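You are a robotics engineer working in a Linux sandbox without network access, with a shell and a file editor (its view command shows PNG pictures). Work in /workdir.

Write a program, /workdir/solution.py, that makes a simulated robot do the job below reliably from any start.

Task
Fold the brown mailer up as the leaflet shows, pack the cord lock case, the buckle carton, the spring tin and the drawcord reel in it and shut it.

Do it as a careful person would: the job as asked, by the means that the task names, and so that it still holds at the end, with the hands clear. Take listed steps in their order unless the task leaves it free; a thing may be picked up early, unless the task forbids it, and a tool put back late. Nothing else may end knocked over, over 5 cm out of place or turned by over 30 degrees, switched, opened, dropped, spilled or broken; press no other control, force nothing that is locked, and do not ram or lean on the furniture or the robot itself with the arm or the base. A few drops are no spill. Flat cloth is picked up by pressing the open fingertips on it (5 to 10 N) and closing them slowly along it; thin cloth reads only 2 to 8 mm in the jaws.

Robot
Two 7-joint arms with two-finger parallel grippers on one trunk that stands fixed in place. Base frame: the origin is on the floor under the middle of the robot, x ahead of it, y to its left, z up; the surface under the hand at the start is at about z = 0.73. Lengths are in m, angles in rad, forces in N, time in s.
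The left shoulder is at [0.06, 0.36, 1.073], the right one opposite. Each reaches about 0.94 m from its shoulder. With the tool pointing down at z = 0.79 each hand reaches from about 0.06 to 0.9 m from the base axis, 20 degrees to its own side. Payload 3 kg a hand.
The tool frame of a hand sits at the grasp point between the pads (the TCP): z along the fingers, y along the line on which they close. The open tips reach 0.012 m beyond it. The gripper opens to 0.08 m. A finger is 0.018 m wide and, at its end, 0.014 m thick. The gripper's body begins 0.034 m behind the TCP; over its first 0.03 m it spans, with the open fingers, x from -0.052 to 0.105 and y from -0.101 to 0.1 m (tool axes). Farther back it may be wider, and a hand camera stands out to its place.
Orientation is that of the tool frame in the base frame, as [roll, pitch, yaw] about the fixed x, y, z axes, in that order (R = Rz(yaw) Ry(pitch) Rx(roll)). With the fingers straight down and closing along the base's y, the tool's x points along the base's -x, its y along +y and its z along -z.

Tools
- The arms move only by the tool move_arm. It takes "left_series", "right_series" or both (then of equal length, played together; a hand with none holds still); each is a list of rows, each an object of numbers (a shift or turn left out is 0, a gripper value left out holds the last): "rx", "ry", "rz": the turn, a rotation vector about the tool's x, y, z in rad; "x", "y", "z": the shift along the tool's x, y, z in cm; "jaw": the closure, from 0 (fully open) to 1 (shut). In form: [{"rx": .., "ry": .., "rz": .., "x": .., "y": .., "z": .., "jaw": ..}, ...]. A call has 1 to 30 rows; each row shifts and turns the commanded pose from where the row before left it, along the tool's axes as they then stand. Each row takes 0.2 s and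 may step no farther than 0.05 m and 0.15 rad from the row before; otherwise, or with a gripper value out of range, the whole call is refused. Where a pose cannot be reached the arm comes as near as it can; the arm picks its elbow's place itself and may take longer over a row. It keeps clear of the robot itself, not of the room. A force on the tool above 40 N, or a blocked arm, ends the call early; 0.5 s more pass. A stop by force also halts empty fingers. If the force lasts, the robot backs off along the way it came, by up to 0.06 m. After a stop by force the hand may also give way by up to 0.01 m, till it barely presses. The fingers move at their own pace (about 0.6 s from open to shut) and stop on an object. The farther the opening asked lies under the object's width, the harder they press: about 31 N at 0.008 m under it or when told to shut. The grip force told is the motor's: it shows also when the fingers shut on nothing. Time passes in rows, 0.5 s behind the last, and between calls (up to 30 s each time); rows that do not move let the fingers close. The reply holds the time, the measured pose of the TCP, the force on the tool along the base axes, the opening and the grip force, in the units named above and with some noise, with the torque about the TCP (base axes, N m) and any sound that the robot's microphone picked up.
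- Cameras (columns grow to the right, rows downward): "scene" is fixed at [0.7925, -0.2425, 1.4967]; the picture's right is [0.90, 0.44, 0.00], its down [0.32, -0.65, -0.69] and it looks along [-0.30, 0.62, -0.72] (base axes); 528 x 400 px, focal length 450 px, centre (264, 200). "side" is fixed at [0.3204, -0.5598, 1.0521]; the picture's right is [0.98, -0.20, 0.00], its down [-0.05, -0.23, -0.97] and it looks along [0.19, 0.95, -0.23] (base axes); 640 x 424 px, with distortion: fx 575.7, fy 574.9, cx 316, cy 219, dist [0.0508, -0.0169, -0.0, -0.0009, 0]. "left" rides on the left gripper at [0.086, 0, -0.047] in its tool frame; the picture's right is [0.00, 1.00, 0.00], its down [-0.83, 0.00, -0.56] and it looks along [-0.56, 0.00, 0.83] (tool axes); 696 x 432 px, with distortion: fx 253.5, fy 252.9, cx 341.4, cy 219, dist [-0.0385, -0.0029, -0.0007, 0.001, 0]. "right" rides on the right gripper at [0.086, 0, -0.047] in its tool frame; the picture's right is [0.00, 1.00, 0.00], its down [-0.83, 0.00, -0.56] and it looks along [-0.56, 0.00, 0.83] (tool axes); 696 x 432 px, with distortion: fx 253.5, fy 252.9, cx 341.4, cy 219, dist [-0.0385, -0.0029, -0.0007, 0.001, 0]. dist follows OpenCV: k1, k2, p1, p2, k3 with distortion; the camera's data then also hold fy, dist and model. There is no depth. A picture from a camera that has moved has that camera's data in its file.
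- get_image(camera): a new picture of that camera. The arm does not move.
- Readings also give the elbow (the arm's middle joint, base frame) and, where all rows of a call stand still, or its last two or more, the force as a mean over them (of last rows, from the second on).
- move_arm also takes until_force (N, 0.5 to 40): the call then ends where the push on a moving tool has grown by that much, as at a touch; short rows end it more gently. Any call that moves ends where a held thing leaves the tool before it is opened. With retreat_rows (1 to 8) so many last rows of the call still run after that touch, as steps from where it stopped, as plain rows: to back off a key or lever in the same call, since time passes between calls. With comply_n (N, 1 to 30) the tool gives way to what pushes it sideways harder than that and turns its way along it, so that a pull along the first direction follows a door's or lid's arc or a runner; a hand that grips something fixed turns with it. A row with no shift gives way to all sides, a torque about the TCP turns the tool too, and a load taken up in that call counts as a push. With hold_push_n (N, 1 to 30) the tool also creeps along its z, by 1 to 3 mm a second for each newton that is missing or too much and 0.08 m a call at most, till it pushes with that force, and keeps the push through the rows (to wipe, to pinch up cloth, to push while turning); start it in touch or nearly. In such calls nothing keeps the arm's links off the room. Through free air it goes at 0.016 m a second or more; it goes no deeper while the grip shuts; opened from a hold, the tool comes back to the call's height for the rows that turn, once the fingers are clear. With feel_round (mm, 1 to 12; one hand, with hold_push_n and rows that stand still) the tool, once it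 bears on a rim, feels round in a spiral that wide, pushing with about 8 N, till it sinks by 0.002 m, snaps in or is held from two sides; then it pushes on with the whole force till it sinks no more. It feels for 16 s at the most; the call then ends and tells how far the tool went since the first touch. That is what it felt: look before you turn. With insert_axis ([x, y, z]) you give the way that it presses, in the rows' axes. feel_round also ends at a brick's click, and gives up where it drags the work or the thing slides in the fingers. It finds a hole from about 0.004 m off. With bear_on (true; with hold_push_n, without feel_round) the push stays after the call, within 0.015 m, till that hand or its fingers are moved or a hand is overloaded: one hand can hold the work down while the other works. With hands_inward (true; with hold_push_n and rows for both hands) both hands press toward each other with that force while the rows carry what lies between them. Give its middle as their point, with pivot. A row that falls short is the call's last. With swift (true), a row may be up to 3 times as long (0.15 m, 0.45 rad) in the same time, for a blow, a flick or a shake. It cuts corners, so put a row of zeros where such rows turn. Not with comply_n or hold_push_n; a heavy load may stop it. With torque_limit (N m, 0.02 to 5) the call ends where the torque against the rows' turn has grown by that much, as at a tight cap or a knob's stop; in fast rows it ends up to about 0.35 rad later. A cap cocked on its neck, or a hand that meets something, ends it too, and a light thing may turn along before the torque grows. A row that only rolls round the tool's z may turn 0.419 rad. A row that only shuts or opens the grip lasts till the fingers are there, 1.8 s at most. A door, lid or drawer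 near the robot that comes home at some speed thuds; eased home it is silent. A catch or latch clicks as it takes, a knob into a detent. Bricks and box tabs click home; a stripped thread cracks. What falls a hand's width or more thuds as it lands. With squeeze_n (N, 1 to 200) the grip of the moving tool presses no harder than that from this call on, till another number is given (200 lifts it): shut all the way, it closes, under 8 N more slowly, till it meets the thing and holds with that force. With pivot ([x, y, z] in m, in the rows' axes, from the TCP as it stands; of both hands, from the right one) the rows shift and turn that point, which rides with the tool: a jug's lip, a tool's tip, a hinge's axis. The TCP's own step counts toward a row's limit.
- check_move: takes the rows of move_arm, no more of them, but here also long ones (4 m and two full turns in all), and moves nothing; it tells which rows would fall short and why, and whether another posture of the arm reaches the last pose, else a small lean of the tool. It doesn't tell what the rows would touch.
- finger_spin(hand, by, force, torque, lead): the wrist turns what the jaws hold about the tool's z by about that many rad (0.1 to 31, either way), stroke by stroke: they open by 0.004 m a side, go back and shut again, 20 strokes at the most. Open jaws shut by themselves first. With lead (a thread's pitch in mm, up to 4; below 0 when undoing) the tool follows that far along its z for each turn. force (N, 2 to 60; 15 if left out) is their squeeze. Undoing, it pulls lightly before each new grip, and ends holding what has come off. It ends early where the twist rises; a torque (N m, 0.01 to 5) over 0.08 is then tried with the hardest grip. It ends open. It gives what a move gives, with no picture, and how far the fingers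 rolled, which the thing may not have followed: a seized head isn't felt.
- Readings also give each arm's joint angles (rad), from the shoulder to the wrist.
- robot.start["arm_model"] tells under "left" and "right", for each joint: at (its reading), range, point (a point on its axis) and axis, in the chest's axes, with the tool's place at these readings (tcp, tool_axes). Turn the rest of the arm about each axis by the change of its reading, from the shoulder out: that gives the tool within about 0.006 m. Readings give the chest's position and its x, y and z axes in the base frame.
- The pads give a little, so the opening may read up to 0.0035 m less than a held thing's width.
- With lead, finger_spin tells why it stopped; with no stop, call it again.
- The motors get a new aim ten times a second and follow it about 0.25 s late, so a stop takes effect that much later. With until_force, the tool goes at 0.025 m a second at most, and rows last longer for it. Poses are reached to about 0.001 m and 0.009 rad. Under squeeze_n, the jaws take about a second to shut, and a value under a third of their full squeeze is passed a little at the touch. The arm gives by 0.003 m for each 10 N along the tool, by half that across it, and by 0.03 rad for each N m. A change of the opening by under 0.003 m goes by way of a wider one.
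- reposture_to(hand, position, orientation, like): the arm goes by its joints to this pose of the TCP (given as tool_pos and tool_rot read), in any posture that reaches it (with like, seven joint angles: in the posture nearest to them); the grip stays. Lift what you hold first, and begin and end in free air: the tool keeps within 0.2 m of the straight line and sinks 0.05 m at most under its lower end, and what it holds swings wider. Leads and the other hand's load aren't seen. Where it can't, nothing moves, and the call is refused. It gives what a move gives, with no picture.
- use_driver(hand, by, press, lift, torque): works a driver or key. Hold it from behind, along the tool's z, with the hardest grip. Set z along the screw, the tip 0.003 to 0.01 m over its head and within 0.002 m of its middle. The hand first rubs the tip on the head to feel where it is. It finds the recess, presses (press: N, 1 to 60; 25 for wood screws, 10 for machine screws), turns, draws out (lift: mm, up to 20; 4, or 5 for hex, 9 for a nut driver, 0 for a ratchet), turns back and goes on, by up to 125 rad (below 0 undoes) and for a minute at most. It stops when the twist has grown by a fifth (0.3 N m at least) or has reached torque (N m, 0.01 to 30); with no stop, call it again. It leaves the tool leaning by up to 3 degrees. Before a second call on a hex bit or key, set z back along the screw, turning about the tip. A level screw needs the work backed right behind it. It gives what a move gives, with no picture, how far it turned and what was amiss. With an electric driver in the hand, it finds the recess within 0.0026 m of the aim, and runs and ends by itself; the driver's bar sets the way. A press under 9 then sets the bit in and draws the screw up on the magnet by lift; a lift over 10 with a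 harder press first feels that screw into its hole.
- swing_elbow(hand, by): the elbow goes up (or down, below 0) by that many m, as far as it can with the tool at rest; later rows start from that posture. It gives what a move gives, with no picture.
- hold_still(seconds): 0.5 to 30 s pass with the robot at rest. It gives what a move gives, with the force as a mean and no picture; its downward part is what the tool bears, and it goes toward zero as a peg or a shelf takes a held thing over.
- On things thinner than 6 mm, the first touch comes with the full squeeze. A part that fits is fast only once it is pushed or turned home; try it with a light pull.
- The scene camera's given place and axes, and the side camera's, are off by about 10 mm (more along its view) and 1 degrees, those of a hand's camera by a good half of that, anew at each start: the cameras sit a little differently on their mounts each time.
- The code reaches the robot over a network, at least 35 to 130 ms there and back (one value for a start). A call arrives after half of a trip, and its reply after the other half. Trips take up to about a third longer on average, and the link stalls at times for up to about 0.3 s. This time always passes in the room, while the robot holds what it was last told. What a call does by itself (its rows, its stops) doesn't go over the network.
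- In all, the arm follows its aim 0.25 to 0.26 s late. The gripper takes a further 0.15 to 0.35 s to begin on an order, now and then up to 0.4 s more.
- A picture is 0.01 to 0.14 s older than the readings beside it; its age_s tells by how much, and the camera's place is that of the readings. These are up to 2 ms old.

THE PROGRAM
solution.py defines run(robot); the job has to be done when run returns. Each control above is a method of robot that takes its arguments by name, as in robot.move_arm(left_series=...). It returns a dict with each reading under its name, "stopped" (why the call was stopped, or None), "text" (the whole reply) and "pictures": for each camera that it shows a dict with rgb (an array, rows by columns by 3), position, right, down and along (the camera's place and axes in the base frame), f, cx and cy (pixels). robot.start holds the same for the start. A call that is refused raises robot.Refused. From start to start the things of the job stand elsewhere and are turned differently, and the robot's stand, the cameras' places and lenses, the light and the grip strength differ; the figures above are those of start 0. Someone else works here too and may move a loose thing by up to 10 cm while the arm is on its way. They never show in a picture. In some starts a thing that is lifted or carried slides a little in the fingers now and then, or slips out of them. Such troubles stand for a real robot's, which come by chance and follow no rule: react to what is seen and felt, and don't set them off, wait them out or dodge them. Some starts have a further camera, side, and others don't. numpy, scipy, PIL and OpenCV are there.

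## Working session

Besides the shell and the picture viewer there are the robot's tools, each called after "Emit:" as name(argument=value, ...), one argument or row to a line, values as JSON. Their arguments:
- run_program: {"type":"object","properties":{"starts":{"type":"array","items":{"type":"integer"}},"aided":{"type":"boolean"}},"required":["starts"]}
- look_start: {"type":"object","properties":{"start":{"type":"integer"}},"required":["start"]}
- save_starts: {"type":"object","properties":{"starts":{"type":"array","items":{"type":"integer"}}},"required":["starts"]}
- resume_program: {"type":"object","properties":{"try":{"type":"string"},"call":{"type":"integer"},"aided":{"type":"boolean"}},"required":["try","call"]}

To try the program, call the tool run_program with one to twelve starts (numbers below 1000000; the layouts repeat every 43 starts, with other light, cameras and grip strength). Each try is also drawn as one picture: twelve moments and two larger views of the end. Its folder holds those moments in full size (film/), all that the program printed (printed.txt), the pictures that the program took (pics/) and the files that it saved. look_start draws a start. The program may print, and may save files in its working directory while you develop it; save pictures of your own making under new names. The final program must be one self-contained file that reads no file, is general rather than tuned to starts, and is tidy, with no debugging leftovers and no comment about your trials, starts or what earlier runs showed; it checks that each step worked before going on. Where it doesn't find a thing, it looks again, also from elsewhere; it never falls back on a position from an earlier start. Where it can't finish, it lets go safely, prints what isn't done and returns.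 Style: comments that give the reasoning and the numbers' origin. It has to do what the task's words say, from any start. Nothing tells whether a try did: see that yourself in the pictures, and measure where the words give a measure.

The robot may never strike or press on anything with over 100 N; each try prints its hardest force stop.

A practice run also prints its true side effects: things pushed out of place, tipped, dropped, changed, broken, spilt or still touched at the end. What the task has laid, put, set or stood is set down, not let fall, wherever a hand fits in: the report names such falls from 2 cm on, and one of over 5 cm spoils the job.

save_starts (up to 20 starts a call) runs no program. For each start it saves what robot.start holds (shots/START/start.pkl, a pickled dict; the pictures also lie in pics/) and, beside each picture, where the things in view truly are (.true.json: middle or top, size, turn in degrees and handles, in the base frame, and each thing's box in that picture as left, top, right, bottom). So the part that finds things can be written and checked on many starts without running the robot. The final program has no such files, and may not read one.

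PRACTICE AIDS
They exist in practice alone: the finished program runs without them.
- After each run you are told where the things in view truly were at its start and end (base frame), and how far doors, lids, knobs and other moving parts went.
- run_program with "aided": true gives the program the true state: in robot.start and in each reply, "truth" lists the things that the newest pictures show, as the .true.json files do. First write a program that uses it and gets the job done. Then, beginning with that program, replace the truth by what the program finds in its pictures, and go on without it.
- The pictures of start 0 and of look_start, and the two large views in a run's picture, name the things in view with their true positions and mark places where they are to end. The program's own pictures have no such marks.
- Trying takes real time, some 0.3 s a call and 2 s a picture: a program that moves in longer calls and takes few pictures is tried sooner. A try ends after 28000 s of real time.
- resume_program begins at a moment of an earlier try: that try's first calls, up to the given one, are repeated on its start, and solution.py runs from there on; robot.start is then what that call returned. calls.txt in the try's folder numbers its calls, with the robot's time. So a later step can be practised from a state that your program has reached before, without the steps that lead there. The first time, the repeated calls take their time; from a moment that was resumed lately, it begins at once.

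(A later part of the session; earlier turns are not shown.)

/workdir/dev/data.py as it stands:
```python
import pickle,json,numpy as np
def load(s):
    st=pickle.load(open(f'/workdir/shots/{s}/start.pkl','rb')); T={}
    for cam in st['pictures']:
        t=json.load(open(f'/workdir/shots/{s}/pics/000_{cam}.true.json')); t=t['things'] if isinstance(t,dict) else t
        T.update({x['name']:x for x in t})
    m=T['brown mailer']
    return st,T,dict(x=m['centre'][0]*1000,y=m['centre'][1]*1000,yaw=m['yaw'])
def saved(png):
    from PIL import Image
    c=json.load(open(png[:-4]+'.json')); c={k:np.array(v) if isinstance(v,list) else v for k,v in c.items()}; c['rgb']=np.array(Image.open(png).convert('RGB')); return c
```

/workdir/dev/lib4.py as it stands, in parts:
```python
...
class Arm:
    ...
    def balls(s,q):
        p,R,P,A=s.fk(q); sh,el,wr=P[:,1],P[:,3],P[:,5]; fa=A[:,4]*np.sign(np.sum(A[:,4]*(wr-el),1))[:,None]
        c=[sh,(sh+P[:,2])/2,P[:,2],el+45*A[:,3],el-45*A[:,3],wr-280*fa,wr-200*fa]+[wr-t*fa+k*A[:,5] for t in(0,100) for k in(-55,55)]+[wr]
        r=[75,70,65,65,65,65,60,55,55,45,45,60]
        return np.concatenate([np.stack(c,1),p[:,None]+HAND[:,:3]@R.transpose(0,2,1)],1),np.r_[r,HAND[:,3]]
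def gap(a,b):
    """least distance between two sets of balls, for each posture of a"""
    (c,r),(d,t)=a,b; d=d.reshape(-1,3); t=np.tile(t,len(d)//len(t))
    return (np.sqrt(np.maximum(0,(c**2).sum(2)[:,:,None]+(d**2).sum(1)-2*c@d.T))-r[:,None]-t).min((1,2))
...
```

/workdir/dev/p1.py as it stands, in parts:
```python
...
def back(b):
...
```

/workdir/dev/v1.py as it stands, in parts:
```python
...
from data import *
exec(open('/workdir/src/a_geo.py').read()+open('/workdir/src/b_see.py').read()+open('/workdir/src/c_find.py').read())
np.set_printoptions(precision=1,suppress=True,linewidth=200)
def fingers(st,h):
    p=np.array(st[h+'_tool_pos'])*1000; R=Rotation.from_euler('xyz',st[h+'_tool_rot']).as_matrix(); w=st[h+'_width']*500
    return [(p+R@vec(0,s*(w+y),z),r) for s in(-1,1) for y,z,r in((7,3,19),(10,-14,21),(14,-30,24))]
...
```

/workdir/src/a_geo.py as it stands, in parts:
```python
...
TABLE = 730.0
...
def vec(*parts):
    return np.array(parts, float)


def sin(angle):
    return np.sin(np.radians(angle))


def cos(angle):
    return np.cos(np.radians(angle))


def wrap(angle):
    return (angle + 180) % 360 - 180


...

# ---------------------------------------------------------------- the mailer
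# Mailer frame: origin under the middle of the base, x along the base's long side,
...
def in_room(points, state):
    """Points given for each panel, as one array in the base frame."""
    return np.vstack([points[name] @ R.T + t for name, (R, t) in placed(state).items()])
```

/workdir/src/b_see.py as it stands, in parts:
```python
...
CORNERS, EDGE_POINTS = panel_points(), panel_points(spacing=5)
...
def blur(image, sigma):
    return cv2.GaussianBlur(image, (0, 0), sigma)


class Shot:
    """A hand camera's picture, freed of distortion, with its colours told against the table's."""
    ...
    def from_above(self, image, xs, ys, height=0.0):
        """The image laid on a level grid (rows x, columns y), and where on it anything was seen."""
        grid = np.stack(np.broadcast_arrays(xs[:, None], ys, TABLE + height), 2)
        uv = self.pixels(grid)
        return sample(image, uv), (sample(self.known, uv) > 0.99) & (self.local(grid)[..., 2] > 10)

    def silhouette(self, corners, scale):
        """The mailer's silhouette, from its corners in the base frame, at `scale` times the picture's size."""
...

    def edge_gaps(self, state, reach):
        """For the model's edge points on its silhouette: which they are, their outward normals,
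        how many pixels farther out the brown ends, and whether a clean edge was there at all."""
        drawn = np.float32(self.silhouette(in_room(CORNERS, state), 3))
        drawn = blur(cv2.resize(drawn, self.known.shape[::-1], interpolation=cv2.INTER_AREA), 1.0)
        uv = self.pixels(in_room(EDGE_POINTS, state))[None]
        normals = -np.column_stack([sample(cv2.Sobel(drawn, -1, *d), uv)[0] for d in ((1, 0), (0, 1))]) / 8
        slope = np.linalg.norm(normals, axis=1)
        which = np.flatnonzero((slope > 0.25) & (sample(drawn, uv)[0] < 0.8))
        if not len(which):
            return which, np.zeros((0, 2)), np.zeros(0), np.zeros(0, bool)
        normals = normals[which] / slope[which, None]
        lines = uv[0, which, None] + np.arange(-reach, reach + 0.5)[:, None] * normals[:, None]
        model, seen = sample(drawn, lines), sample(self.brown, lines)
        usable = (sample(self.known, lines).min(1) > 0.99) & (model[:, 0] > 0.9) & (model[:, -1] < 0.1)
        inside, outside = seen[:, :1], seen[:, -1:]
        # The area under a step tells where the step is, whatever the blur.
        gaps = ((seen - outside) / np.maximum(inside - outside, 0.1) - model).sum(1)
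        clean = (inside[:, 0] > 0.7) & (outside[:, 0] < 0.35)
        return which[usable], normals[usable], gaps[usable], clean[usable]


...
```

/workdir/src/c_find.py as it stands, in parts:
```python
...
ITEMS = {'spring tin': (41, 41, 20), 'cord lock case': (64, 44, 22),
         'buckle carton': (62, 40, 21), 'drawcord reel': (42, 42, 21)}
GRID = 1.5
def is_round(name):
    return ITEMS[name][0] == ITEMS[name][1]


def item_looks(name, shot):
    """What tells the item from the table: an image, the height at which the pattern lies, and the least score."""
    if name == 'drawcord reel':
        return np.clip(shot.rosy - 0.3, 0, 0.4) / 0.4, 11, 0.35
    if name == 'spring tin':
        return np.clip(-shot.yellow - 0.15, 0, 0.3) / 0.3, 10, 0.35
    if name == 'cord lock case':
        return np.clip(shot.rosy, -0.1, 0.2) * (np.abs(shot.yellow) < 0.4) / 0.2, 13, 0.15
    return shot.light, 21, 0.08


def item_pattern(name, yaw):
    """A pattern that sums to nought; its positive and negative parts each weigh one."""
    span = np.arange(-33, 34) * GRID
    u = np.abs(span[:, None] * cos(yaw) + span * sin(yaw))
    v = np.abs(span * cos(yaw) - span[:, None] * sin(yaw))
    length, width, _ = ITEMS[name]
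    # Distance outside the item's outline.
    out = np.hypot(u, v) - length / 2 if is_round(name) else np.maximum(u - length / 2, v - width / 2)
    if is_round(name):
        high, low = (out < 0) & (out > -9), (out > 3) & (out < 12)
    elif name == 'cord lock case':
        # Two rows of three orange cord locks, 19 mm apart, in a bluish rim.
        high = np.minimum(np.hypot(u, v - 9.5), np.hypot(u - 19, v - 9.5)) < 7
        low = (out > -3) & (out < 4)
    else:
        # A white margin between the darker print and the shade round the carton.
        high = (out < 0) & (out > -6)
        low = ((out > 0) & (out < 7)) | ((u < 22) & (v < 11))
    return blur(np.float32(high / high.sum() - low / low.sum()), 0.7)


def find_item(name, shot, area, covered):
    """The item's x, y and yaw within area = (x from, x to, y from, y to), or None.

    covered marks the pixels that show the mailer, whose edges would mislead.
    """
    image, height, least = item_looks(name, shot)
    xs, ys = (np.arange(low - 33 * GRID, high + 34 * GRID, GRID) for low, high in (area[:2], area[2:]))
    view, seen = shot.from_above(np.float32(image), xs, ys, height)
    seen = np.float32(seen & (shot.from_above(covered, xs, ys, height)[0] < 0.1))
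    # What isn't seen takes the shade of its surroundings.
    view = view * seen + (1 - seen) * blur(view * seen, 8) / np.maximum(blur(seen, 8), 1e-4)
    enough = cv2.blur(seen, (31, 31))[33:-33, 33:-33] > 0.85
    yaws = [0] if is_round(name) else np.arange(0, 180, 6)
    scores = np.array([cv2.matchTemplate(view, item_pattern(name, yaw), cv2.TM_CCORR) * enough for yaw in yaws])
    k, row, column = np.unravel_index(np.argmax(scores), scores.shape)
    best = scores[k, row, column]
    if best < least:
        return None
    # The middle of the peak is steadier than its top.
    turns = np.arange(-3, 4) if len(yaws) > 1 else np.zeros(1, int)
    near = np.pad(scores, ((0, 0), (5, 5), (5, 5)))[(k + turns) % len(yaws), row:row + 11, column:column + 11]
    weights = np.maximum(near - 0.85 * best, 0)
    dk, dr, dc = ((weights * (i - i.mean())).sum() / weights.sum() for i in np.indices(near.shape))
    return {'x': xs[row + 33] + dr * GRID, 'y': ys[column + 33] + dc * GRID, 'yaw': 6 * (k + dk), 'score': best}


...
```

```bash
cd /workdir; ls runs | tr '\n' ' '; cut -c1-190 runs/032_start0/printed.txt | head -60; cut -c1-210 runs/036_start0/printed.txt | head -50
```

```text
004_start0 005_start0 006_start0 007_start0 008_start0 009_start0 010_start0 011_start0 012_start0 013_start0 014_start0 015_start0 016_start0 017_start0 018_start0 019_start0 020_start0 021_start0 022_start0 023_start0 024_start0 025_start0 026_start0 027_start0 028_start0 029_start0 029_start10 030_start0 031_start0 032_start0 033_start0 034_start0 035_start0 036_start0 037_start0 038_start0 039_start0 040_start0 041_start0 042_start0 [0] === stage 0 front t=0
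[0] plan right cost 0.9 gap 254 [ 1.1  0.1 -0.2  2.4  0.   0.6  0.6]
[2] plan left cost 6.2 gap 18 [ 1.9  0.5 -1.5  2.4  0.7  0.8 -1.3]
[6] hold l [-24  66  18] e [0.6 0.3 6.7] F [-0.1 -2.2 19.9] T [-6  8  1] w 57.8 |  M(0,0,1) y-64 t0
[8] in r [  35 -124   13] e [-0.  -2.8  0.4] F [-1.5 -5.5  1.3] T [-7  4  9] w 0.0 |  M(0,0,1) y-64 t0
[10] wriggle r [  37 -121   16] e [ 2.  -4.7 -1.7] F [ 0.7 -9.1 -2. ] T [-8  2 -8] w 0.0 | F=9 M(0,3,2) y-63 t0
[11] 105 r [ 36 -60  54] e [ 1.2 -1.8  0.5] F [-1.1 -2.5  1.3] T [0 4 3] w 0.0 | F=97 M(-0,4,1) y-63 t0
[13] free r [  36 -113   31] e [ 1.  -1.8  0. ] F [-0.6 -0.7 -0.6] T [4 2 6] w 0.0 | F=54 M(-0,4,1) y-63 t0
[17] === stage 1 carry t=40
[18] plan right cost 0.8 gap 159 [ 1.3  0.2 -0.4  2.3  0.1  0.7 -1.2]
[22] pinch r [ 55 -76  46] e [0.1 0.2 1.6] F [-0.1 -0.2  4.1] T [12 24  9] w 2.8 | F=63 M(1,2,1) y-63 t0
[24] up r [ 55 -71 137] e [-0.4 -0.7 -0.2] F [-0.6 -0.1 -0.8] T [ 2 -4 -3] w 2.8 | B=2 F=55 M(-0,-2,73) y-63 t17
[25] over r [ 56 -70 139] e [0.8 0.  1.7] F [ 0.5 -0.5 -0.2] T [ 2  0 -1] w 2.8 | B=2 F=54 M(1,-2,74) y-90 t18
[26] down r [ 56 -71  49] e [ 0.9 -1.   1.8] F [ 0.4 -0.2  5.9] T [16 -7 -5] w 2.8 | F=71 M(2,-0,2) y-90 t0
[26] === stage 2 tilt t=58
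[26] plan left cost 8.8 gap 1 [-0.1  0.3  0.4  2.1 -0.2  0.7 -1.2]
[30] press l [-65 165  18] e [-0.8  0.   5.6] F [ 0.1 -3.1 11.7] T [-11   0  -3] w 70.0 | F=71 M(1,-0,1) y-90 t0
[31] tilt r [ 56  10 150] e [ 1.1 -3.   0.4] F [ 1.3 -5.3  2.8] T [-29  -2  19] w 3.0 | B=54 F=39 lW=1 L=4 M(2,32,53) y-89 t58
[31]  l [-66 168  18] e [-2.5  3.2  5.6] F [-1.8  5.5 10.7] T [-17   3   2] w 69.4 | B=54 F=39 lW=1 L=4 M(2,32,53) y-89 t58
[33] 30 r [ 56 -51 103] e [ 0.8 -0.2 -0.5] F [-2.4  1.  -1.6] T [ 8  0 28] w 2.9 | B=24 F=50 lW=1 L=3 M(1,10,29) y-90 t27
[35] flat r [ 56 -70  49] e [1.1 0.3 2.1] F [ 0.2 -1.3  5. ] T [  7 -16 -10] w 2.9 | B=20 F=72 lW=1 M(2,2,1) y-90 t0
[36] 125 r [ 55 -28  43] e [-0.3 -0.4  2.1] F [1.1 0.7 6.9] T [ 3 -6  5] w 2.8 | B=20 F=125 lW=1 M(1,-2,1) y-90 t0
[39] open r [ 56 -71  50] e [ 1.2 -0.5  2.7] F [ 0.2  0.4 -0.1] T [3 0 0] w 29.7 | B=19 F=72 lW=1 M(3,1,3) y-90 t2
[41]  r [ 56 -86  95] e [ 0.6  0.3 -1.2] F [0.6 0.1 0.3] T [-3 -5 -3] w 29.7 | B=19 F=72 lW=1 M(3,1,2) y-90 t1
[41] === stage 3 back t=86
[42] plan right cost 0.2 gap 282 [ 0.7 -0.1  0.   2.4  0.   0.8 -0.9]
[45] plan left cost 0.8 gap 34 [ 0.5  0.6 -0.2  1.4  0.1  1.1  0.3]
[48] hold r [181   0  15] e [0.7 0.4 6.1] F [ 3.4 -3.6 15.6] T [ -9 -10  -1] w 79.7 | F=72 L=1 M(0,0,2) y-90 t0
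[49] 90 l [ 16  70 179] e [-0.5  0.1 -0.9] F [-0.8  1.4 -1.2] T [ 2 -1 -3] w 0.0 | lW=1 L=10 rI=1 rO=-2 rP=1 T=2 M(-1,-5,2) y-89 t1
[50] 130 l [ 0 18 68] e [-0.5 -0.9  1.7] F [-0.1  1.2  4.3] T [-7 -4  0] w 0.0 | B=128 F=71 lW=1 L=4 rW=-16 M(-1,-5,1) y-89 t0
[51] 136 l [ 0 12 61] e [-0.1 -0.2  0.8] F [0.  1.9 4.5] T [-6 -2  0] w 0.0 | B=134 F=71 lW=1 L=3 rW=-17 M(-1,-5,2) y-89 t0
[54] free l [ 32 130 172] e [-1.3 -0.7  0.2] F [0.7 0.3 0.7] T [ 1 -2 -1] w 0.0 | B=128 F=71 L=4 rbe=-1 rI=1 rW=-3 rO=-2 rP=1 M(-1,-5,2) y-89 t1
[59] === end t=133 lW=1 L=2 rbe=-1 rI=1 rW=-4 rP=1 T=1 M(-2,-7,1) y-89 t0
[0] === stage 4 left_side t=131 real 0
[0] plan right cost 1.0 gap 163 [ 0.6 -0.   0.4  2.2  0.   1.  -0.7]
[1] posture differs [ 0.7 -0.   0.2  2.2  0.   1.  -0.7] [ 0.6 -0.   0.4  2.2  0.   1.  -0.7]
[4] pinch r [ 63 -55  53] e [0.2 0.6 1.4] F [-0.1  0.1  3.2] T [ 11 -15   1] w 2.7 | B=75 F=90 L=1 rbe=-1 rI=1 rW=-8 M(1,1,2) y-89 t0
[5] slid r [ 63 -56  53] e [0.5 0.  0.4] F [ 0.7 -1.   3.8] T [-3 28  5] w 2.7 | B=74 F=90 L=1 rbe=-1 rI=1 rW=-8 M(1,-0,1) y-90 t0
[6] press r [ 63 -55  53] e [0.2 0.3 4.8] F [ 1.2 -2.7 13. ] T [-11 -14  -8] w 2.7 | B=74 F=90 L=1 rbe=-1 rI=1 rW=-8 M(1,-0,1) y-90 t0
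[6] plan left cost 3.7 gap 42 [ 1.  -0.2 -0.9  2.4 -0.2  1.  -1.3]
[10] be1 l [-96   6  40] e [ 0.1 -1.   0.4] F [-0.5  0.7  0.1] T [3 0 3] w 25.8 | B=86 F=90 lbe=80 M(-0,-1,1) y-90 t0
[12] be2 l [-112   24   41] e [-0.2 -1.  -0.9] F [-0.5 -0.4  0. ] T [5 1 1] w 79.6 | B=79 F=90 lbe=144 M(0,0,1) y-90 t0
[14] fe l [-116  -23   42] e [ 0.4  0.6 -0.4] F [-0.3  1.1  0. ] T [-3 -2  4] w 79.9 | F=90 lbe=73 lfe=145 M(0,1,1) y-90 t0
[15] fe free l [-196  -31  102] e [ 0.5 -0.4 -0.7] F [ 0.9  0.7 -0.6] T [-2  6  2] w 79.8 | B=73 F=90 lfe=73 rbe=-1 M(0,0,1) y-90 t0
[16] lift r [ 64 -74 132] e [ 0.6  0.  -0.8] F [-0.3 -0.1 -0.9] T [ -9 -10   3] w 2.7 | F=47 lbe=73 lfe=75 rI=1 M(3,-4,63) y-90 t22
[16] plan left cost 8.7 gap 131 [ 0.  -0.4 -0.   2.6 -0.   0.9 -1.6]
[20] under l [-222  -29   62] e [-0.3 -0.8 -0.2] F [ 1.  -0.1 -0.6] T [ 3 -1 -2] w 0.3 | F=47 lbe=73 lfe=73 rI=1 M(3,-4,64) y-90 t21
[21] lower r [ 62 -66  52] e [-0.7 -0.   4.6] F [ 1.2 -0.4  7.3] T [ 9 36  6] w 2.7 | F=77 lbe=73 lfe=73 lI=12 lO=24 lP=13 rbe=-1 M(1,1,1) y-90 t0
[21] lower l [-196  -28   62] e [-0.6 -0.2 -0. ] F [-2.2 -0.4  0.5] T [-1 -3  1] w 0.3 | F=77 lbe=73 lfe=73 lI=12 lO=24 lP=13 rbe=-1 M(1,1,1) y-90 t0
[22] up l [-102  -28  104] e [ 0.3 -0.2  0.1] F [-1.8  0.3 -0.1] T [-2  2  0] w 0.3 | F=78 lbe=89 lfe=89 lI=6 lO=88 lP=7 M(1,1,1) y-90 t0
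[24] free l [-214  -28   72] e [ 0.2  0.4 -0.1] F [0.  0.3 0.2] T [ 1 -1  2] w 0.3 | F=78 lbe=73 lfe=74 lI=1 lO=46 lP=2 rbe=-1 M(1,1,1) y-90 t0
[24] === stage 5 take_lid t=189 real 140
[24] plan left cost 1.7 gap 122 [ 0.3  0.1 -0.1  2.1  0.   1.   1.9]
[30] lid l [-75  76 158] e [-1.3 -1.8  0. ] F [-0.6  0.4  0.4] T [ 15 -19  -2] w 2.7 | B=83 F=90 lbe=77 rbe=-1 T=1 M(0,0,2) y-90 t0
[31] press l [-75  78 157] e [-1.1  0.7  3.4] F [-1.2  1.9  7.8] T [ -1 -26   6] w 2.7 | B=81 F=90 lbe=76 L=1 rbe=-1 T=1 M(0,0,1) y-90 t0
[34] let go r [ 64 -84 107] e [ 0.8 -1.6 -1. ] F [ 0.3  0.3 -0.7] T [ 0 -1  2] w 49.7 | B=81 F=71 lbe=75 lI=1 lP=2 L=1 T=1 M(0,0,1) y-90 t0
[34]  l [-75  78 157] e [-0.8  0.7  3.3] F [0.9 1.6 8.4] T [0 6 0] w 2.7 | B=81 F=71 lbe=75 lI=1 lP=2 L=1 T=1 M(0,0,1) y-90 t0
[34] === stage 6 right_ears t=209 real 191
[34] plan right cost 0.8 gap 74 [-0.6  0.3  1.3  2.  -0.3  1.  -0.8]
[39] be1 r [98  7 40] e [ 1.2  0.3 -0.2] F [0.1 0.9 0.3] T [-1  3 -5] w 26.5 | B=80 L=1 rbe=75 rI=1 rW=-7 T=1 M(-1,-3,2) y-91 t0
[41] be2 r [112  24  41] e [-0.  -0.6 -0.5] F [-0.2 -1.3 -0.9] T [ 2 -1  2] w 79.3 | B=80 L=2 rbe=146 rI=1 rW=-7 T=1 M(-0,-2,2) y-90 t0
[43] fe r [118 -30  42] e [ 1.4  1.4 -0.1] F [0.5 0.5 0.2] T [0 3 2] w 79.2 | F=72 L=2 rbe=74 rfe=138 rI=1 rW=-7 T=1 M(-1,0,1) y-90 t0
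[44] fe free r [198 -41 101] e [ 1.7 -2.6 -1.5] F [ 0.7  0.6 -0.8] T [0 1 2] w 79.5 | lbe=74 L=2 rbe=74 rfe=69 rI=1 T=1 M(-1,0,1) y-90 t0
[44]  l [-75  78 157] e [-1.1  1.   3.2] F [-1.7  1.   5.5] T [-1 11 -3] w 2.7 | lbe=74 L=2 rbe=74 rfe=69 rI=1 T=1 M(-1,0,1) y-90 t0
[44] === stage 7 right_flap t=235 real 252
[45] lift l [-73 109 235] e [ 0.7 -0.3  0.4] F [0.2 0.9 0.1] T [ 4 11  6] w 2.7 | lbe=73 L=-1 rbe=74 rfe=69 rI=1 T=1 M(1,2,82) y-90 t5
[45] plan right cost 0.6 gap 102 [ 0.6 -0.2 -0.1  2.4 -0.   0.9 -1. ]
[49] under r [221 -15  66] e [-0.1  0.4  0.7] F [-0.4  0.9  0.7] T [3 2 3] w 0.0 | lbe=73 L=-1 rbe=74 rfe=69 rI=1 T=1 M(1,2,81) y-90 t5
[50] lower l [-74  89 155] e [-0.3  0.9  2.6] F [0.2 1.2 6.8] T [-7 -2 -8] w 2.7 | lbe=73 L=1 rbe=74 rfe=69 rI=9 rO=28 rP=10 T=1 M(-0,-2,2) y-90 t0
[50] lower r [194 -16  65] e [ 0.9 -0.8 -0.6] F [ 0.7 -0.2 -0.2] T [-2  0  1] w 0.0 | lbe=73 L=1 rbe=74 rfe=69 rI=9 rO=28 rP=10 T=1 M(-0,-2,2) y-90 t0
[51] turn r [115 -34 102] e [ 0.9  0.  -0.1] F [ 0.9  0.1 -0.5] T [2 1 0] w 0.0 | lbe=73 lW=1 L=2 rbe=88 rfe=87 rI=4 rW=-7 rO=85 rP=5 T=1 M(-1,-3,3) y-91 t2
[52] lid up l [-75  54 159] e [-0.7  1.3  3.6] F [-1.1  1.   7.1] T [  7 -23 -15] w 2.7 | lbe=81 lW=1 L=4 rbe=89 rfe=88 rI=4 rW=-7 rO=86 rP=4 T=1 M(-0,-3,1) y-90 t0
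[52] === stage 8 right_roll t=255 real 292
[53] over r [ 76 -57  72] e [-0.1  0.2  0.6] F [ 0.7 -0.4  3. ] T [2 8 1] w 67.8 | F=65 lW=1 L=3 rbe=90 rfe=101 rI=25 rW=-7 rO=90 rP=61 T=1 M(-1,-4,1) y-91 t0
[54] engage r [ 73 -43  66] e [ 1.1 -0.8  0.6] F [ 2.2 -4.5  3.9] T [-5 -3 -2] w 60.5 | F=66 L=4 rbe=90 rfe=99 rI=39 rW=-7 rO=90 rP=57 T=1 M(-0,-3,1) y-90 t0
[56] in r [ 72 -40  52] e [1.7 0.8 4.4] F [ 3.6 -2.  12.8] T [5 4 8] w 56.8 | F=65 L=4 rbe=90 rfe=94 rI=90 rW=-7 rO=90 rP=37 T=1 M(-0,-2,1) y-90 t0
[58] close r [ 78 -45  50] e [-5.3  4.5 13.8] F [-7.7  5.8 21.8] T [48 44 46] w 46.7 | F=65 L=4 rbe=89 rfe=89 rI=107 rW=-7 rO=89 rP=28 T=1 M(1,-3,1) y-90 t0
[58] TROUBLE right is off, q=[[1.26, 0.6, -0.4, 2.15, 0.53, 0.45, 1.04]]
[59] === end t=263 real 311 F=65 L=4 rbe=89 rfe=89 rI=107 rW=-7 rO=89 rP=28 T=1 M(1,-3,1) y-90 t0
```

```bash
cd /workdir/src; python3 - <<'E'
s=open('c_find.py').read()
i=s.index('def find_item'); head=s[:i]
tail='''def find_item(name, shot, room, state, area):
    """The item's x, y, yaw and score within area = (x from, x to, y from, y to), or None."""
    image, height, least = item_looks(name, shot)
    xs, ys = (np.arange(low - 33 * GRID, high + 34 * GRID, GRID) for low, high in (area[:2], area[2:]))
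    view, seen = shot.from_above(np.float32(image), xs, ys, height)
    # The edges of the mailer and the drawings of the leaflet would mislead.
    seen = np.float32(seen & ~shot.on_mailer(state, xs, ys, height) & (xs[:, None] < room.foot(ys) + 20))
    # What isn't seen takes the shade of its surroundings.
    view = view * seen + (1 - seen) * blur(view * seen, 8) / np.maximum(blur(seen, 8), 1e-4)
    possible = (cv2.blur(seen, (31, 31)) > 0.85) & room.on_table(xs[:, None], ys, 5)
    yaws = [0] if is_round(name) else np.arange(0, 180, 6)
    scores = np.array([cv2.matchTemplate(view, item_pattern(name, yaw), cv2.TM_CCORR) for yaw in yaws])
    scores *= possible[33:-33, 33:-33]
    k, row, column = np.unravel_index(np.argmax(scores), scores.shape)
    best = scores[k, row, column]
    if best < least:
        return None
    # The middle of the peak is steadier than its top.
    turns = np.arange(-3, 4) if len(yaws) > 1 else np.zeros(1, int)
    near = np.pad(scores, ((0, 0), (5, 5), (5, 5)))[(k + turns) % len(yaws), row:row + 11, column:column + 11]
    weights = np.maximum(near - 0.85 * best, 0)
    dk, dr, dc = ((weights * (i - i.mean())).sum() / weights.sum() for i in np.indices(near.shape))
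    return {'x': xs[row + 33] + dr * GRID, 'y': ys[column + 33] + dc * GRID, 'yaw': 6 * (k + dk), 'score': best}


class Room:
    """What bounds the free table: its front edge, the wall on the left and the leaflet at the back."""

    XS, YS = np.arange(150, 1050, 2.0), np.arange(-450, 850, 2.0)

    def __init__(self, shots, blank):
        xs, ys = self.XS, self.YS
        # The floor is darker than the table, and the wall throws a dark seam some 22 mm before its face.
        ahead = np.hstack([s[:, np.abs(ys - blank['y']) < 350] for s in self.slopes(shots, 0)])
        self.edge = self.line(ahead, xs, 150, blank['x'])
        across = np.vstack([-s[np.abs(xs - self.edge - 200) < 180] for s in self.slopes(shots, 1)])
        self.wall = self.line(across.T, ys, blank['y'] + 250, 850) + 22
        self.feet = self.leaflet_foot(shots, blank)
        # The leaflet is 265 mm high and leans back by 0.6 of its height.
        self.leaflet = np.array([(x + 0.6 * z + 15, y, TABLE + z) for x, y in zip(self.feet[::20], ys[::20])
                                 if x < xs[-1] for z in range(25, 266, 40)]).reshape(-1, 3)

    def slopes(self, shots, axis):
        """Each shot's change of brightness along the axis; NaN where there is card or no view."""
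        for shot in shots:
            light, seen = shot.from_above(shot.light, self.XS, self.YS)
            bare = seen & (shot.from_above(shot.brown, self.XS, self.YS)[0] < 0.5)
            bare = cv2.erode(np.uint8(bare), np.ones((9, 9))) > 0
            yield np.where(bare, np.gradient(blur(light, 1.5), axis=axis), np.nan)

    @staticmethod
    def line(values, places, low, high):
        """The place between low and high where the values are high all along; rows are places."""
        counted = np.isfinite(values).sum(1) > 40
        typical = np.zeros(len(places))
        typical[counted] = np.nanmedian(values[counted], axis=1)
        return float(places[np.argmax(typical * (places > low) * (places < high))])

    def leaflet_foot(self, shots, blank):
        """For each y, where the leaflet stands: 30 mm before the nearest of its brown drawings."""
        xs, ys = self.XS, self.YS
        drawn = np.zeros((len(xs), len(ys)), bool)
        for shot in shots:
            brown, seen = shot.from_above(shot.brown * (shot.rosy > 0.05), xs, ys)
            patches = np.uint8(seen & (brown > 0.7) & ~shot.on_mailer(blank, xs, ys, 0, 15))
            drawn |= cv2.morphologyEx(patches, cv2.MORPH_OPEN, np.ones((13, 13))) > 0
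        drawn &= (xs[:, None] > self.edge + 370) & (ys > self.wall - 720) & (ys < self.wall - 30)
        nearest = np.float32(np.where(drawn.any(0), xs[drawn.argmax(0)] - 30, xs[-1]))
        # The sheet goes on between the drawings and 50 mm beyond them; to the right stands another like it.
        feet = cv2.erode(nearest[None], np.ones((1, 51)))[0]
        right = ys < self.wall - 560
        feet[right] = np.minimum(feet[right], feet[~right][:75].min())
        return feet

    def foot(self, y):
        return np.interp(y, self.YS, self.feet)

    def on_table(self, x, y, margin):
        return (x > self.edge + margin) & (x < self.foot(y) - margin) & (y < self.wall - margin)

    def clearance(self, balls):
        """The least distance to the wall or the leaflet, for each set of balls."""
        centres, radii = balls
        least = (self.wall - centres[:, :, 1] - radii).min(1)
        return np.minimum(least, gap(balls, (self.leaflet, vec(15)))) if len(self.leaflet) else least
'''
open('c_find.py','w').write(head+tail)
s=open('b_see.py').read()
s=s.replace('''    def edge_gaps(self''','''    def on_mailer(self, state, xs, ys, height, margin=7):
        """Where on a level grid the picture shows the mailer, or lies within margin / 2 pixels of it."""
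        mask = cv2.dilate(self.silhouette(in_room(CORNERS, state), 1), np.ones((margin, margin)))
        return self.from_above(np.float32(mask), xs, ys, height)[0] > 0.1

    def edge_gaps(self''')
open('b_see.py','w').write(s)
s=open('a_geo.py').read()
s=s.replace('''# ---------------------------------------------------------------- the mailer''','''def gap(balls, others):
    """The least distance to the other balls, for each set of balls; balls are (centres, radii)."""
    (centres, radii), (places, sizes) = balls, others
    places = places.reshape(-1, 3)
    squares = (centres ** 2).sum(2)[:, :, None] + (places ** 2).sum(1) - 2 * centres @ places.T
    return (np.sqrt(np.maximum(squares, 0)) - radii[:, None] - np.resize(sizes, len(places))).min((1, 2))


# ---------------------------------------------------------------- the mailer''')
open('a_geo.py','w').write(s)
E
cd ../dev; cat > v4.py <<'E'
from v1 import *
fits=pickle.load(open('/tmp/fits.pkl','rb'))
for s in range(43):
    st,T,m=load(s); shots=[Shot(st['pictures'][h],fits[s][1][h],fingers(st,h)) for h in('left','right')]; t=time.time()
    b=fits[s][0] if s!=40 else m
    r=Room(shots,b); o=f"{s:2d} e{r.edge:.0f} w{r.wall:.0f}"
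    if 'mailer leaflet' in T:
        L=T['mailer leaflet']; c=np.array(L['centre'])*1000; a=wrap(2*(L['yaw']+90))/2; d=vec(cos(a),sin(a)); f=c[:2]-96.5*d; e=vec(-d[1],d[0])
        o+=f" f{f[0]-r.edge:.0f} y{f[1]-r.wall:.0f} a{a:3.0f} "+' '.join(f"{r.foot(p[1])-p[0]:4.0f}" for p in (f+k*e for k in(-190,-100,0,100,190,260)))
    else: o+=' no leaflet '+str(r.foot(r.wall-vec(620,520,420,320,220,120))-r.edge)
    for n in ITEMS:
        f=find_item(n,shots[0],r,b,(r.edge,950,r.wall-500,r.wall))
        if f is None or n not in T: o+=' | None              '; continue
        c=np.array(T[n]['centre'])*1000; o+=f" |{f['x']-c[0]-b['x']+m['x']:4.0f} {f['y']-c[1]-b['y']+m['y']:4.0f} {0 if is_round(n) else wrap(2*(f['yaw']-T[n]['yaw']))/2:3.0f} {f['score']:.2f}"
    print(o,round(time.time()-t,1))
E
python3 v4.py
```

```text
 0 e304 w648 no leaflet [472. 472. 476. 532. 532. 548.] |  -6    3   0 0.62 |  -2    0  -1 0.68 |  -3    2   0 0.24 |  -2   -1   0 0.88 2.2
 1 e306 w598 no leaflet [464. 464. 470. 536. 742. 742.] |   4   -2   0 0.78 |   2   -1   0 0.43 |   1   -1  -0 0.22 |   5    2   0 0.80 1.8
 2 e374 w554 no leaflet [472. 480. 674. 674. 674. 674.] |   5   -2   0 0.74 |   1   -3   1 0.64 |   0   -2   1 0.26 |   1   -3   0 0.87 2.3
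 3 e300 w706 no leaflet [504. 512. 524. 566. 748. 748.] |  -5   -1   0 0.59 |   1   -1   1 0.57 |  -2   -1   0 0.28 |  -9   -4   0 0.67 2.1
 4 e346 w548 no leaflet [450. 464. 492. 506. 702. 702.] |   2   -4   0 0.62 |  -1   -2  -2 0.48 |   2    1   0 0.28 |   3   -2   0 0.65 1.8
 5 e320 w646 no leaflet [396. 400. 396. 394. 410. 410.] |   2   -2   0 0.84 |  -1   -0   0 0.49 | -57 -110 -49 0.22 |   4   -2   0 0.68 2.1
 6 e258 w648 no leaflet [482. 484. 494. 540. 790. 790.] |   4   -2   0 0.84 |  -2   -2   0 0.53 |  -1   -3   1 0.24 |   3   -1   0 0.88 2.3
 7 e280 w646 no leaflet [452. 462. 474. 768. 768. 768.] |   1   -0   0 0.85 |  -1   -3  -0 0.57 |  -1   -1   0 0.29 |   2   -2   0 0.83 2.6
 8 e304 w596 no leaflet [482. 482. 488. 504. 570. 744.] |   3   -2   0 0.66 | -49  179 -84 0.47 |   1   -2   0 0.22 |  -6   -3   0 0.59 2.2
 9 e296 w598 no leaflet [476. 476. 480. 498. 540. 752.] |   3   -0   0 0.80 |  -3    1   2 0.45 |  -3   -0   0 0.28 |   1   -1   0 0.84 2.2
10 e248 w552 no leaflet [480. 480. 480. 486. 512. 526.] |  -6    1   0 0.60 |   2    1  -0 0.48 |   2    1   1 0.21 |   4    2   0 0.73 1.9
11 e352 w556 no leaflet [496. 496. 506. 538. 542. 696.] |   5   -2   0 0.60 |   1   -1   0 0.56 |   1   -0  -1 0.25 |   3   -2   0 0.83 1.9
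12 e272 w662 no leaflet [464. 464. 776. 496. 476. 498.] |   3    2   0 0.75 | -65 -177 -70 0.42 |  -3    0   1 0.27 |  -3    2   0 0.59 2.4
13 e350 w548 no leaflet [512. 512. 512. 574. 574. 698.] |   5    0   0 0.78 |   0    1   0 0.50 |  -1    2  -1 0.21 |   4    2   0 0.82 2.0
14 e310 w554 no leaflet [446. 466. 738. 738. 738. 738.] |  -9    2   0 0.60 |  -0   -1   1 0.59 |  -1    0   1 0.26 |   1    1   0 0.77 2.0
15 e394 w598 no leaflet [476. 476. 480. 498. 538. 548.] |   2   -2   0 0.70 |   0   -2   0 0.65 |  -2   -3   1 0.20 | -14   -1   0 0.56 1.9
16 e280 w546 no leaflet [452. 452. 468. 488. 548. 768.] |   3   -1   0 0.74 |  -0   -0  -0 0.67 |-115   83  14 0.21 |   7   -0   0 0.63 2.5
17 e358 w548 no leaflet [452. 454. 486. 520. 614. 690.] |   6   -1   0 0.68 |   3    0   0 0.53 |-175 -119  -3 0.23 |   9   -4   0 0.59 2.3
18 e250 w548 no leaflet [482. 484. 504. 516. 798. 798.] |   3   -3   0 0.59 |  -2   -2  -5 0.41 |   1   -1  -1 0.20 |   4   -1   0 0.79 3.3
19 e350 w652 no leaflet [496. 496. 500. 560. 530. 550.] |   2   -0   0 0.79 | 330  214  31 0.55 |  -2   -0  -0 0.24 | -13   -0   0 0.71 1.9
20 e248 w650 no leaflet [488. 506. 532. 592. 800. 800.] |   2   -1   0 0.87 |   1   -1  -0 0.60 |   0   -2  -0 0.24 |   5   -1   0 0.73 2.5
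21 e306 w602 no leaflet [458. 458. 470. 742. 742. 742.] |   3   -1   0 0.72 |   0   -1   0 0.48 |  -2   -2  -1 0.28 |   1   -2   0 0.89 2.1
22 e342 w556 no leaflet [474. 480. 518. 538. 706. 706.] |   1   -2   0 0.84 |   1   -2   1 0.45 |-154  117   4 0.23 |   9   -1   0 0.62 1.9
23 e400 w602 no leaflet [506. 506. 522. 532. 648. 648.] |   5   -2   0 0.63 | -82  -23 -23 0.46 |  -0   -2  -1 0.23 |  -4   -1   0 0.59 2.9
24 e288 w550 f449 y-478 a -2  -14  -17   -7   18   27   49 |   4   -2   0 0.75 |   1   -3   1 0.43 |   0   -2  -1 0.26 |   5   -1   0 0.69 2.4
25 e348 w644 no leaflet [496. 496. 504. 552. 700. 700.] |  -2   -1   0 0.60 |  -2   -1   1 0.50 |  -2   -2   1 0.22 |   2   -1   0 0.82 1.9
26 e296 w548 no leaflet [474. 474. 474. 494. 534. 752.] |   6    1   0 0.61 | 264  -86 -22 0.70 |   0    0  -0 0.19 |  -8    1   0 0.58 2.3
27 e256 w602 f437 y-485 a 10  -34  -18   -1   20   30   46 |   3   -1   0 0.82 |  -1   -2  -1 0.60 |-427 -132  67 0.20 |   3   -2   0 0.79 2.4
28 e352 w552 no leaflet [442. 450. 470. 696. 696. 696.] |   9    1   0 0.56 |   6   -0   3 0.48 |-117  -41 -38 0.19 |   6   -2   0 0.54 2.0
29 e354 w546 no leaflet [482. 482. 488. 558. 694. 694.] |   3   -4   0 0.84 |  -3   -2   1 0.53 |  -2   -5  -0 0.25 |   2   -3   0 0.84 2.2
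30 e246 w598 no leaflet [428. 434. 456. 538. 802. 802.] |   3   -0   0 0.82 |   0    2   0 0.61 |-399 -131  59 0.21 |   4    2   0 0.65 2.5
31 e350 w604 no leaflet [490. 490. 492. 510. 538. 560.] |  -7   -2   0 0.63 |  -0   -1  -1 0.57 |  -2   -2  -0 0.31 | -12   -1   0 0.61 2.3
32 e352 w548 no leaflet [466. 468. 574. 564. 588. 696.] |   4    2   0 0.61 |  -2   -1   0 0.67 |  -3    1   2 0.24 |   4   -0   0 0.62 2.3
33 e356 w648 no leaflet [498. 498. 498. 558. 558. 692.] |   7    0   0 0.66 |   1   -1  -0 0.54 |-203  -93 -33 0.20 |   6   -4   0 0.66 2.0
34 e392 w608 no leaflet [516. 516. 524. 538. 570. 656.] |   4   -1   0 0.81 | -69   90 -81 0.39 |-227  -11 -45 0.22 |  10    2   0 0.62 2.4
35 e298 w554 no leaflet [480. 480. 490. 512. 592. 750.] |  -6   -0   0 0.58 | 178  255   3 0.62 |  -0    1   0 0.19 |  -8   -2   0 0.61 2.7
36 e352 w538 no leaflet [508. 508. 520. 564. 696. 696.] |   3   -4   0 0.59 | -72   62 -79 0.43 |  74   84 -39 0.23 |   4   -4   0 0.61 2.3
37 e356 w656 no leaflet [500. 514. 558. 692. 692. 692.] |   9   -1   0 0.61 |   3    3  -0 0.52 |   2    2   1 0.22 |   2    2   0 0.77 2.2
38 e348 w602 no leaflet [508. 508. 508. 520. 556. 700.] |   2   -2   0 0.69 |   1   -1  -0 0.65 |   1   -1  -1 0.28 |   7   -4   0 0.61 2.3
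39 e272 w646 no leaflet [460. 460. 462. 494. 776. 776.] |  -0   -0   0 0.67 |  -1    0  -0 0.71 |  -3   -2  -1 0.25 |   1    1   0 0.80 2.1
40 e308 w548 no leaflet [458. 458. 460. 476. 510. 522.] |   6   -3   0 0.59 | 124  109  49 0.68 |   1   -3   1 0.24 |  -9   -3   0 0.56 2.2
41 e242 w598 no leaflet [478. 478. 480. 496. 526. 536.] |  -0    1   0 0.61 |  -0    0  -0 0.58 |  -3    0   1 0.19 |   2   -2   0 0.81 2.8
42 e260 w548 f498 y-438 a  0   -6   -6    2   22   38   52 |   2   -4   0 0.84 | -44  219  57 0.50 |   0   -1   1 0.30 |   3   -2   0 0.64 2.2
```

```bash
cd /workdir/dev; cat > v7.py <<'E'
from v1 import *
from PIL import Image
fits=pickle.load(open('/tmp/fits.pkl','rb')); tiles=[]
for n,ss in (('cord lock case',(8,12,19,23,26,34,36,42)),('buckle carton',(5,16,17,22,27,28,33,34))):
  row=[];row2=[]
  for s in ss:
    st,T,m=load(s); shots=[Shot(st['pictures'][h],fits[s][1][h],fingers(st,h)) for h in('left','right')]
    b=fits[s][0]; r=Room(shots,b); f=find_item(n,shots[0],r,b,(r.edge,950,r.wall-500,r.wall)); c=np.array(T[n]['centre'])*1000
    p=st['pictures']['left']; K=np.array([[p['f'],0,p['cx']],[0,p['fy'],p['cy']],[0,0,1]]); rgb=cv2.undistort(np.float32(p['rgb']),K,np.array(p['dist']))
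    for R_,(x,y) in ((row,(f['x'],f['y'])),(row2,c[:2])):
        R_.append(shots[0].from_above(rgb,np.arange(-60,60,.75)+x,np.arange(-60,60,.75)+y,15)[0])
  tiles+=[np.hstack(row),np.hstack(row2)]
Image.fromarray(np.uint8(np.clip(np.vstack(tiles)*1.3,0,255))).save('/tmp/o.png')
E
python3 v7.py
```

```text
(no output)
```

View /tmp/o.png

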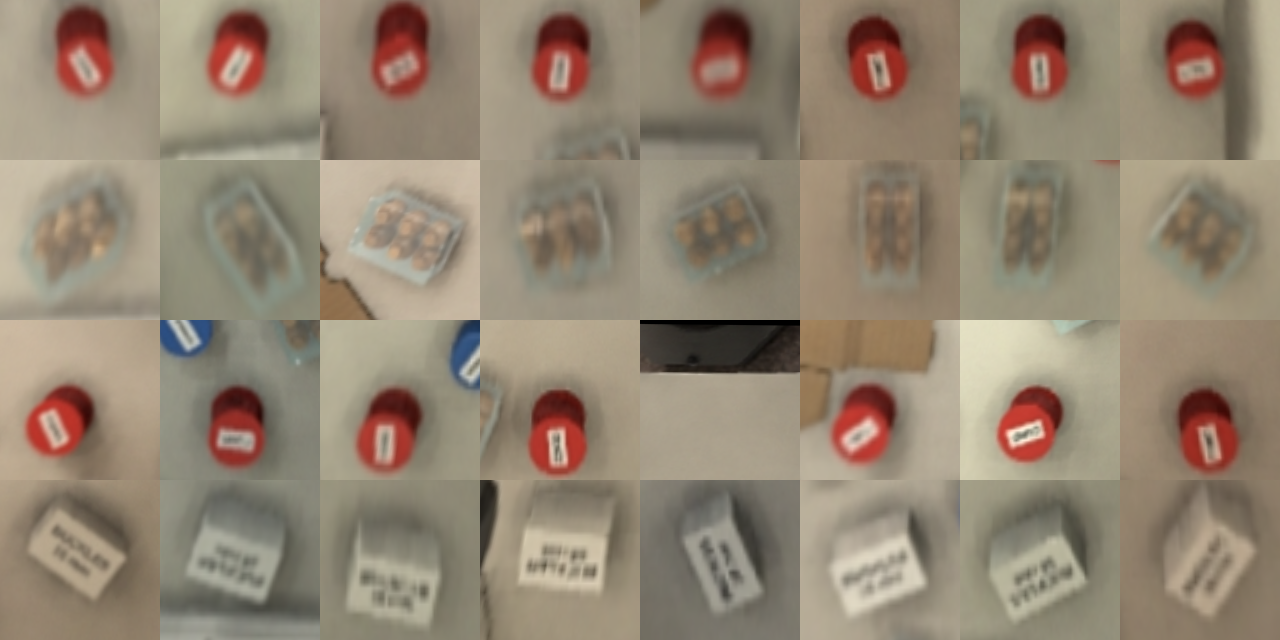

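```bash
cd /workdir/src; python3 - <<'E'
s=open('c_find.py').read()
s=s.replace('''    # The edges of the mailer and the drawings of the leaflet would mislead.
    seen = np.float32(seen & ~shot.on_mailer(state, xs, ys, height) & (xs[:, None] < room.foot(ys) + 20))
''','''    # The mailer, the leaflet and the table's edge would mislead, and so would the two bright round things.
    seen &= ~shot.on_mailer(state, xs, ys, height) & (xs[:, None] < room.foot(ys) + 20) & (xs[:, None] > room.edge + 5)
    if is_round(name):
        view = cv2.morphologyEx(view, cv2.MORPH_CLOSE, np.ones((13, 13)))  # fills in the white label
    else:
        bright = np.float32((shot.rosy > 0.5) | (shot.yellow < -0.35))
        seen &= blur(shot.from_above(bright, xs, ys, height)[0], 4) < 0.08
    seen = np.float32(seen)
''')
s=s.replace('''        high, low = (out < 0) & (out > -9), (out > 3) & (out < 12)
''','''        return blur(np.float32((out < 0) / (out < 0).sum() - (out > 12) / (out > 12).sum()), 4)
''').replace("    elif name == 'cord lock case':\n        # Two","    if name == 'cord lock case':\n        # Two")
open('c_find.py','w').write(s)
E
cd ../dev; python3 v4.py | cut -d'|' -f2- | awk '{print NR-1, $0}'
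```

```text
0   -4    4   0 0.86 |  -2    0  -1 0.68 |  -3    2   0 0.24 |  -2   -1   0 0.81 2.6
1    4   -1   0 0.85 |   2   -1   0 0.43 |   1   -1  -0 0.22 |   4    1   0 0.86 2.5
2    4   -2   0 0.86 |   1   -3   1 0.64 |   0   -2   1 0.26 |   1   -2   0 0.83 2.5
3    2   -1   0 0.86 |   1   -1   1 0.57 |  -2   -1   0 0.28 |   3    2   0 0.85 2.8
4   -1   -3   0 0.86 |  -1   -2  -2 0.48 |   2    1   0 0.28 |   1   -1   0 0.86 2.2
5    1   -2   0 0.83 |  -1   -0   0 0.49 |  -2   -0  -0 0.22 |   2   -0   0 0.87 2.0
6    4   -2   0 0.82 |  -2   -2   0 0.53 |  -1   -3   1 0.24 |   3   -1   0 0.82 2.6
7    1   -1   0 0.82 |  -1   -3  -0 0.57 |  -1   -1   0 0.29 |   1   -2   0 0.85 2.4
8    4   -2   0 0.85 |  -0    0   7 0.34 |   1   -2   0 0.22 |   2   -2   0 0.85 2.2
9    2    0   0 0.84 |  -3    1   2 0.45 |  -3   -0   0 0.28 |   1   -0   0 0.84 2.4
10    3   -1   0 0.81 |   2    1  -0 0.48 |   2    1   1 0.21 |   3    2   0 0.87 2.8
11    2   -1   0 0.85 |   1   -1   0 0.56 |   1   -0  -1 0.25 |   2   -1   0 0.85 2.3
12    2    2   0 0.86 |   1    2  -1 0.36 |  -3    0   1 0.27 |   2    1   0 0.86 2.5
13    3    1   0 0.86 |   0    1   0 0.50 |  -1    2  -1 0.21 |   3    2   0 0.86 2.0
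14    2   -2   0 0.87 |  -0   -1   1 0.59 |  -1    0   0 0.26 |  -0    1   0 0.87 1.9
15    1   -2   0 0.83 |   0   -2   0 0.65 |  -2   -3   1 0.20 |  -5   -2   0 0.82 2.2
16    2   -0   0 0.86 |  -0   -0  -0 0.67 |  -4    0   1 0.20 |  -0   -0   0 0.87 2.4
17    5   -1   0 0.85 |   3    0   0 0.53 |   6   -2   1 0.15 |   5   -2   0 0.86 2.0
18    2   -3   0 0.80 |  -2   -2  -5 0.41 |   1   -1  -1 0.20 |   3   -1   0 0.85 2.5
19    1   -1   0 0.85 |  -1    0   0 0.50 |  -2   -0  -0 0.24 |   0   -0   0 0.84 2.1
20    2   -1   0 0.80 |   1   -1  -0 0.60 |   0   -2  -0 0.24 |   2   -1   0 0.86 2.4
21    2   -1   0 0.86 |   0   -1   0 0.48 |  -2   -2  -1 0.28 |   1   -2   0 0.81 2.2
22    1   -2   0 0.84 |   1   -2   1 0.45 |   1   -1  -0 0.15 |   1   -0   0 0.88 1.7
23    2   -1   0 0.84 |  -1   -2   1 0.41 |  -0   -2  -1 0.23 |   1   -1   0 0.86 1.4
24    2   -2   0 0.86 |   1   -3   1 0.43 |   0   -2  -1 0.26 |   2   -1   0 0.88 1.6
25   -4   -2   0 0.83 |  -2   -1   1 0.50 |  -2   -2   1 0.22 |   1   -0   0 0.85 1.5
26    3    0   0 0.83 |   1    1  -1 0.59 |   0    0  -0 0.19 |  -0    0   0 0.77 1.7
27    2   -2   0 0.84 |  -1   -2  -1 0.60 |  -7   -4  -1 0.20 |   2   -2   0 0.86 2.0
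28    3    1   0 0.85 |   6   -0   3 0.48 |   2   -1  -1 0.18 |   2   -2   0 0.77 2.0
29    2   -3   0 0.83 |  -3   -2   1 0.53 |  -2   -5  -0 0.25 |   2   -2   0 0.85 1.8
30    2    0   0 0.84 |   0    2   0 0.61 |  -3    1  -1 0.18 |   0    2   0 0.82 2.0
31    4   -0   0 0.86 |  -0   -1  -1 0.57 |  -2   -2  -0 0.31 |   1   -0   0 0.84 2.1
32    1    2   0 0.86 |  -2   -1   0 0.67 |  -3    1   2 0.24 |  -0    1   0 0.87 2.1
33    4   -1   0 0.86 |   1   -1  -0 0.54 |   1   -1  -1 0.19 |   2   -2   0 0.88 1.5
34    3   -1   0 0.84 |   2   -0  -1 0.37 |   4   -0   1 0.15 |   4    0   0 0.88 1.7
35    3   -0   0 0.79 |   1    1   0 0.52 |  -0    1   0 0.19 |   1   -0   0 0.77 2.1
36   -2   -2   0 0.85 |  -8   -3  -0 0.42 |  -2   -2   1 0.22 |  -2   -4   0 0.86 1.9
37    3   -0   0 0.87 |   3    3  -0 0.52 |   2    2   1 0.22 |   1    2   0 0.87 1.6
38    1   -1   0 0.84 |   1   -1  -0 0.65 |   1   -1  -1 0.28 |   2   -1   0 0.86 1.8
39   -3   -0   0 0.83 |  -1    0  -0 0.71 |  -3   -2  -1 0.25 |  -1    1   0 0.85 1.9
40    2   -3   0 0.78 |   2   -2  -1 0.47 |   1   -3   1 0.24 |  -1   -3   0 0.73 2.2
41   -2    1   0 0.82 |  -0    0  -0 0.58 |  -3    0   1 0.19 |   1   -1   0 0.85 2.4
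42    1   -3   0 0.82 |  -2   -1   1 0.47 |   0   -1   1 0.30 |  -1   -3   0 0.84 2.1
```

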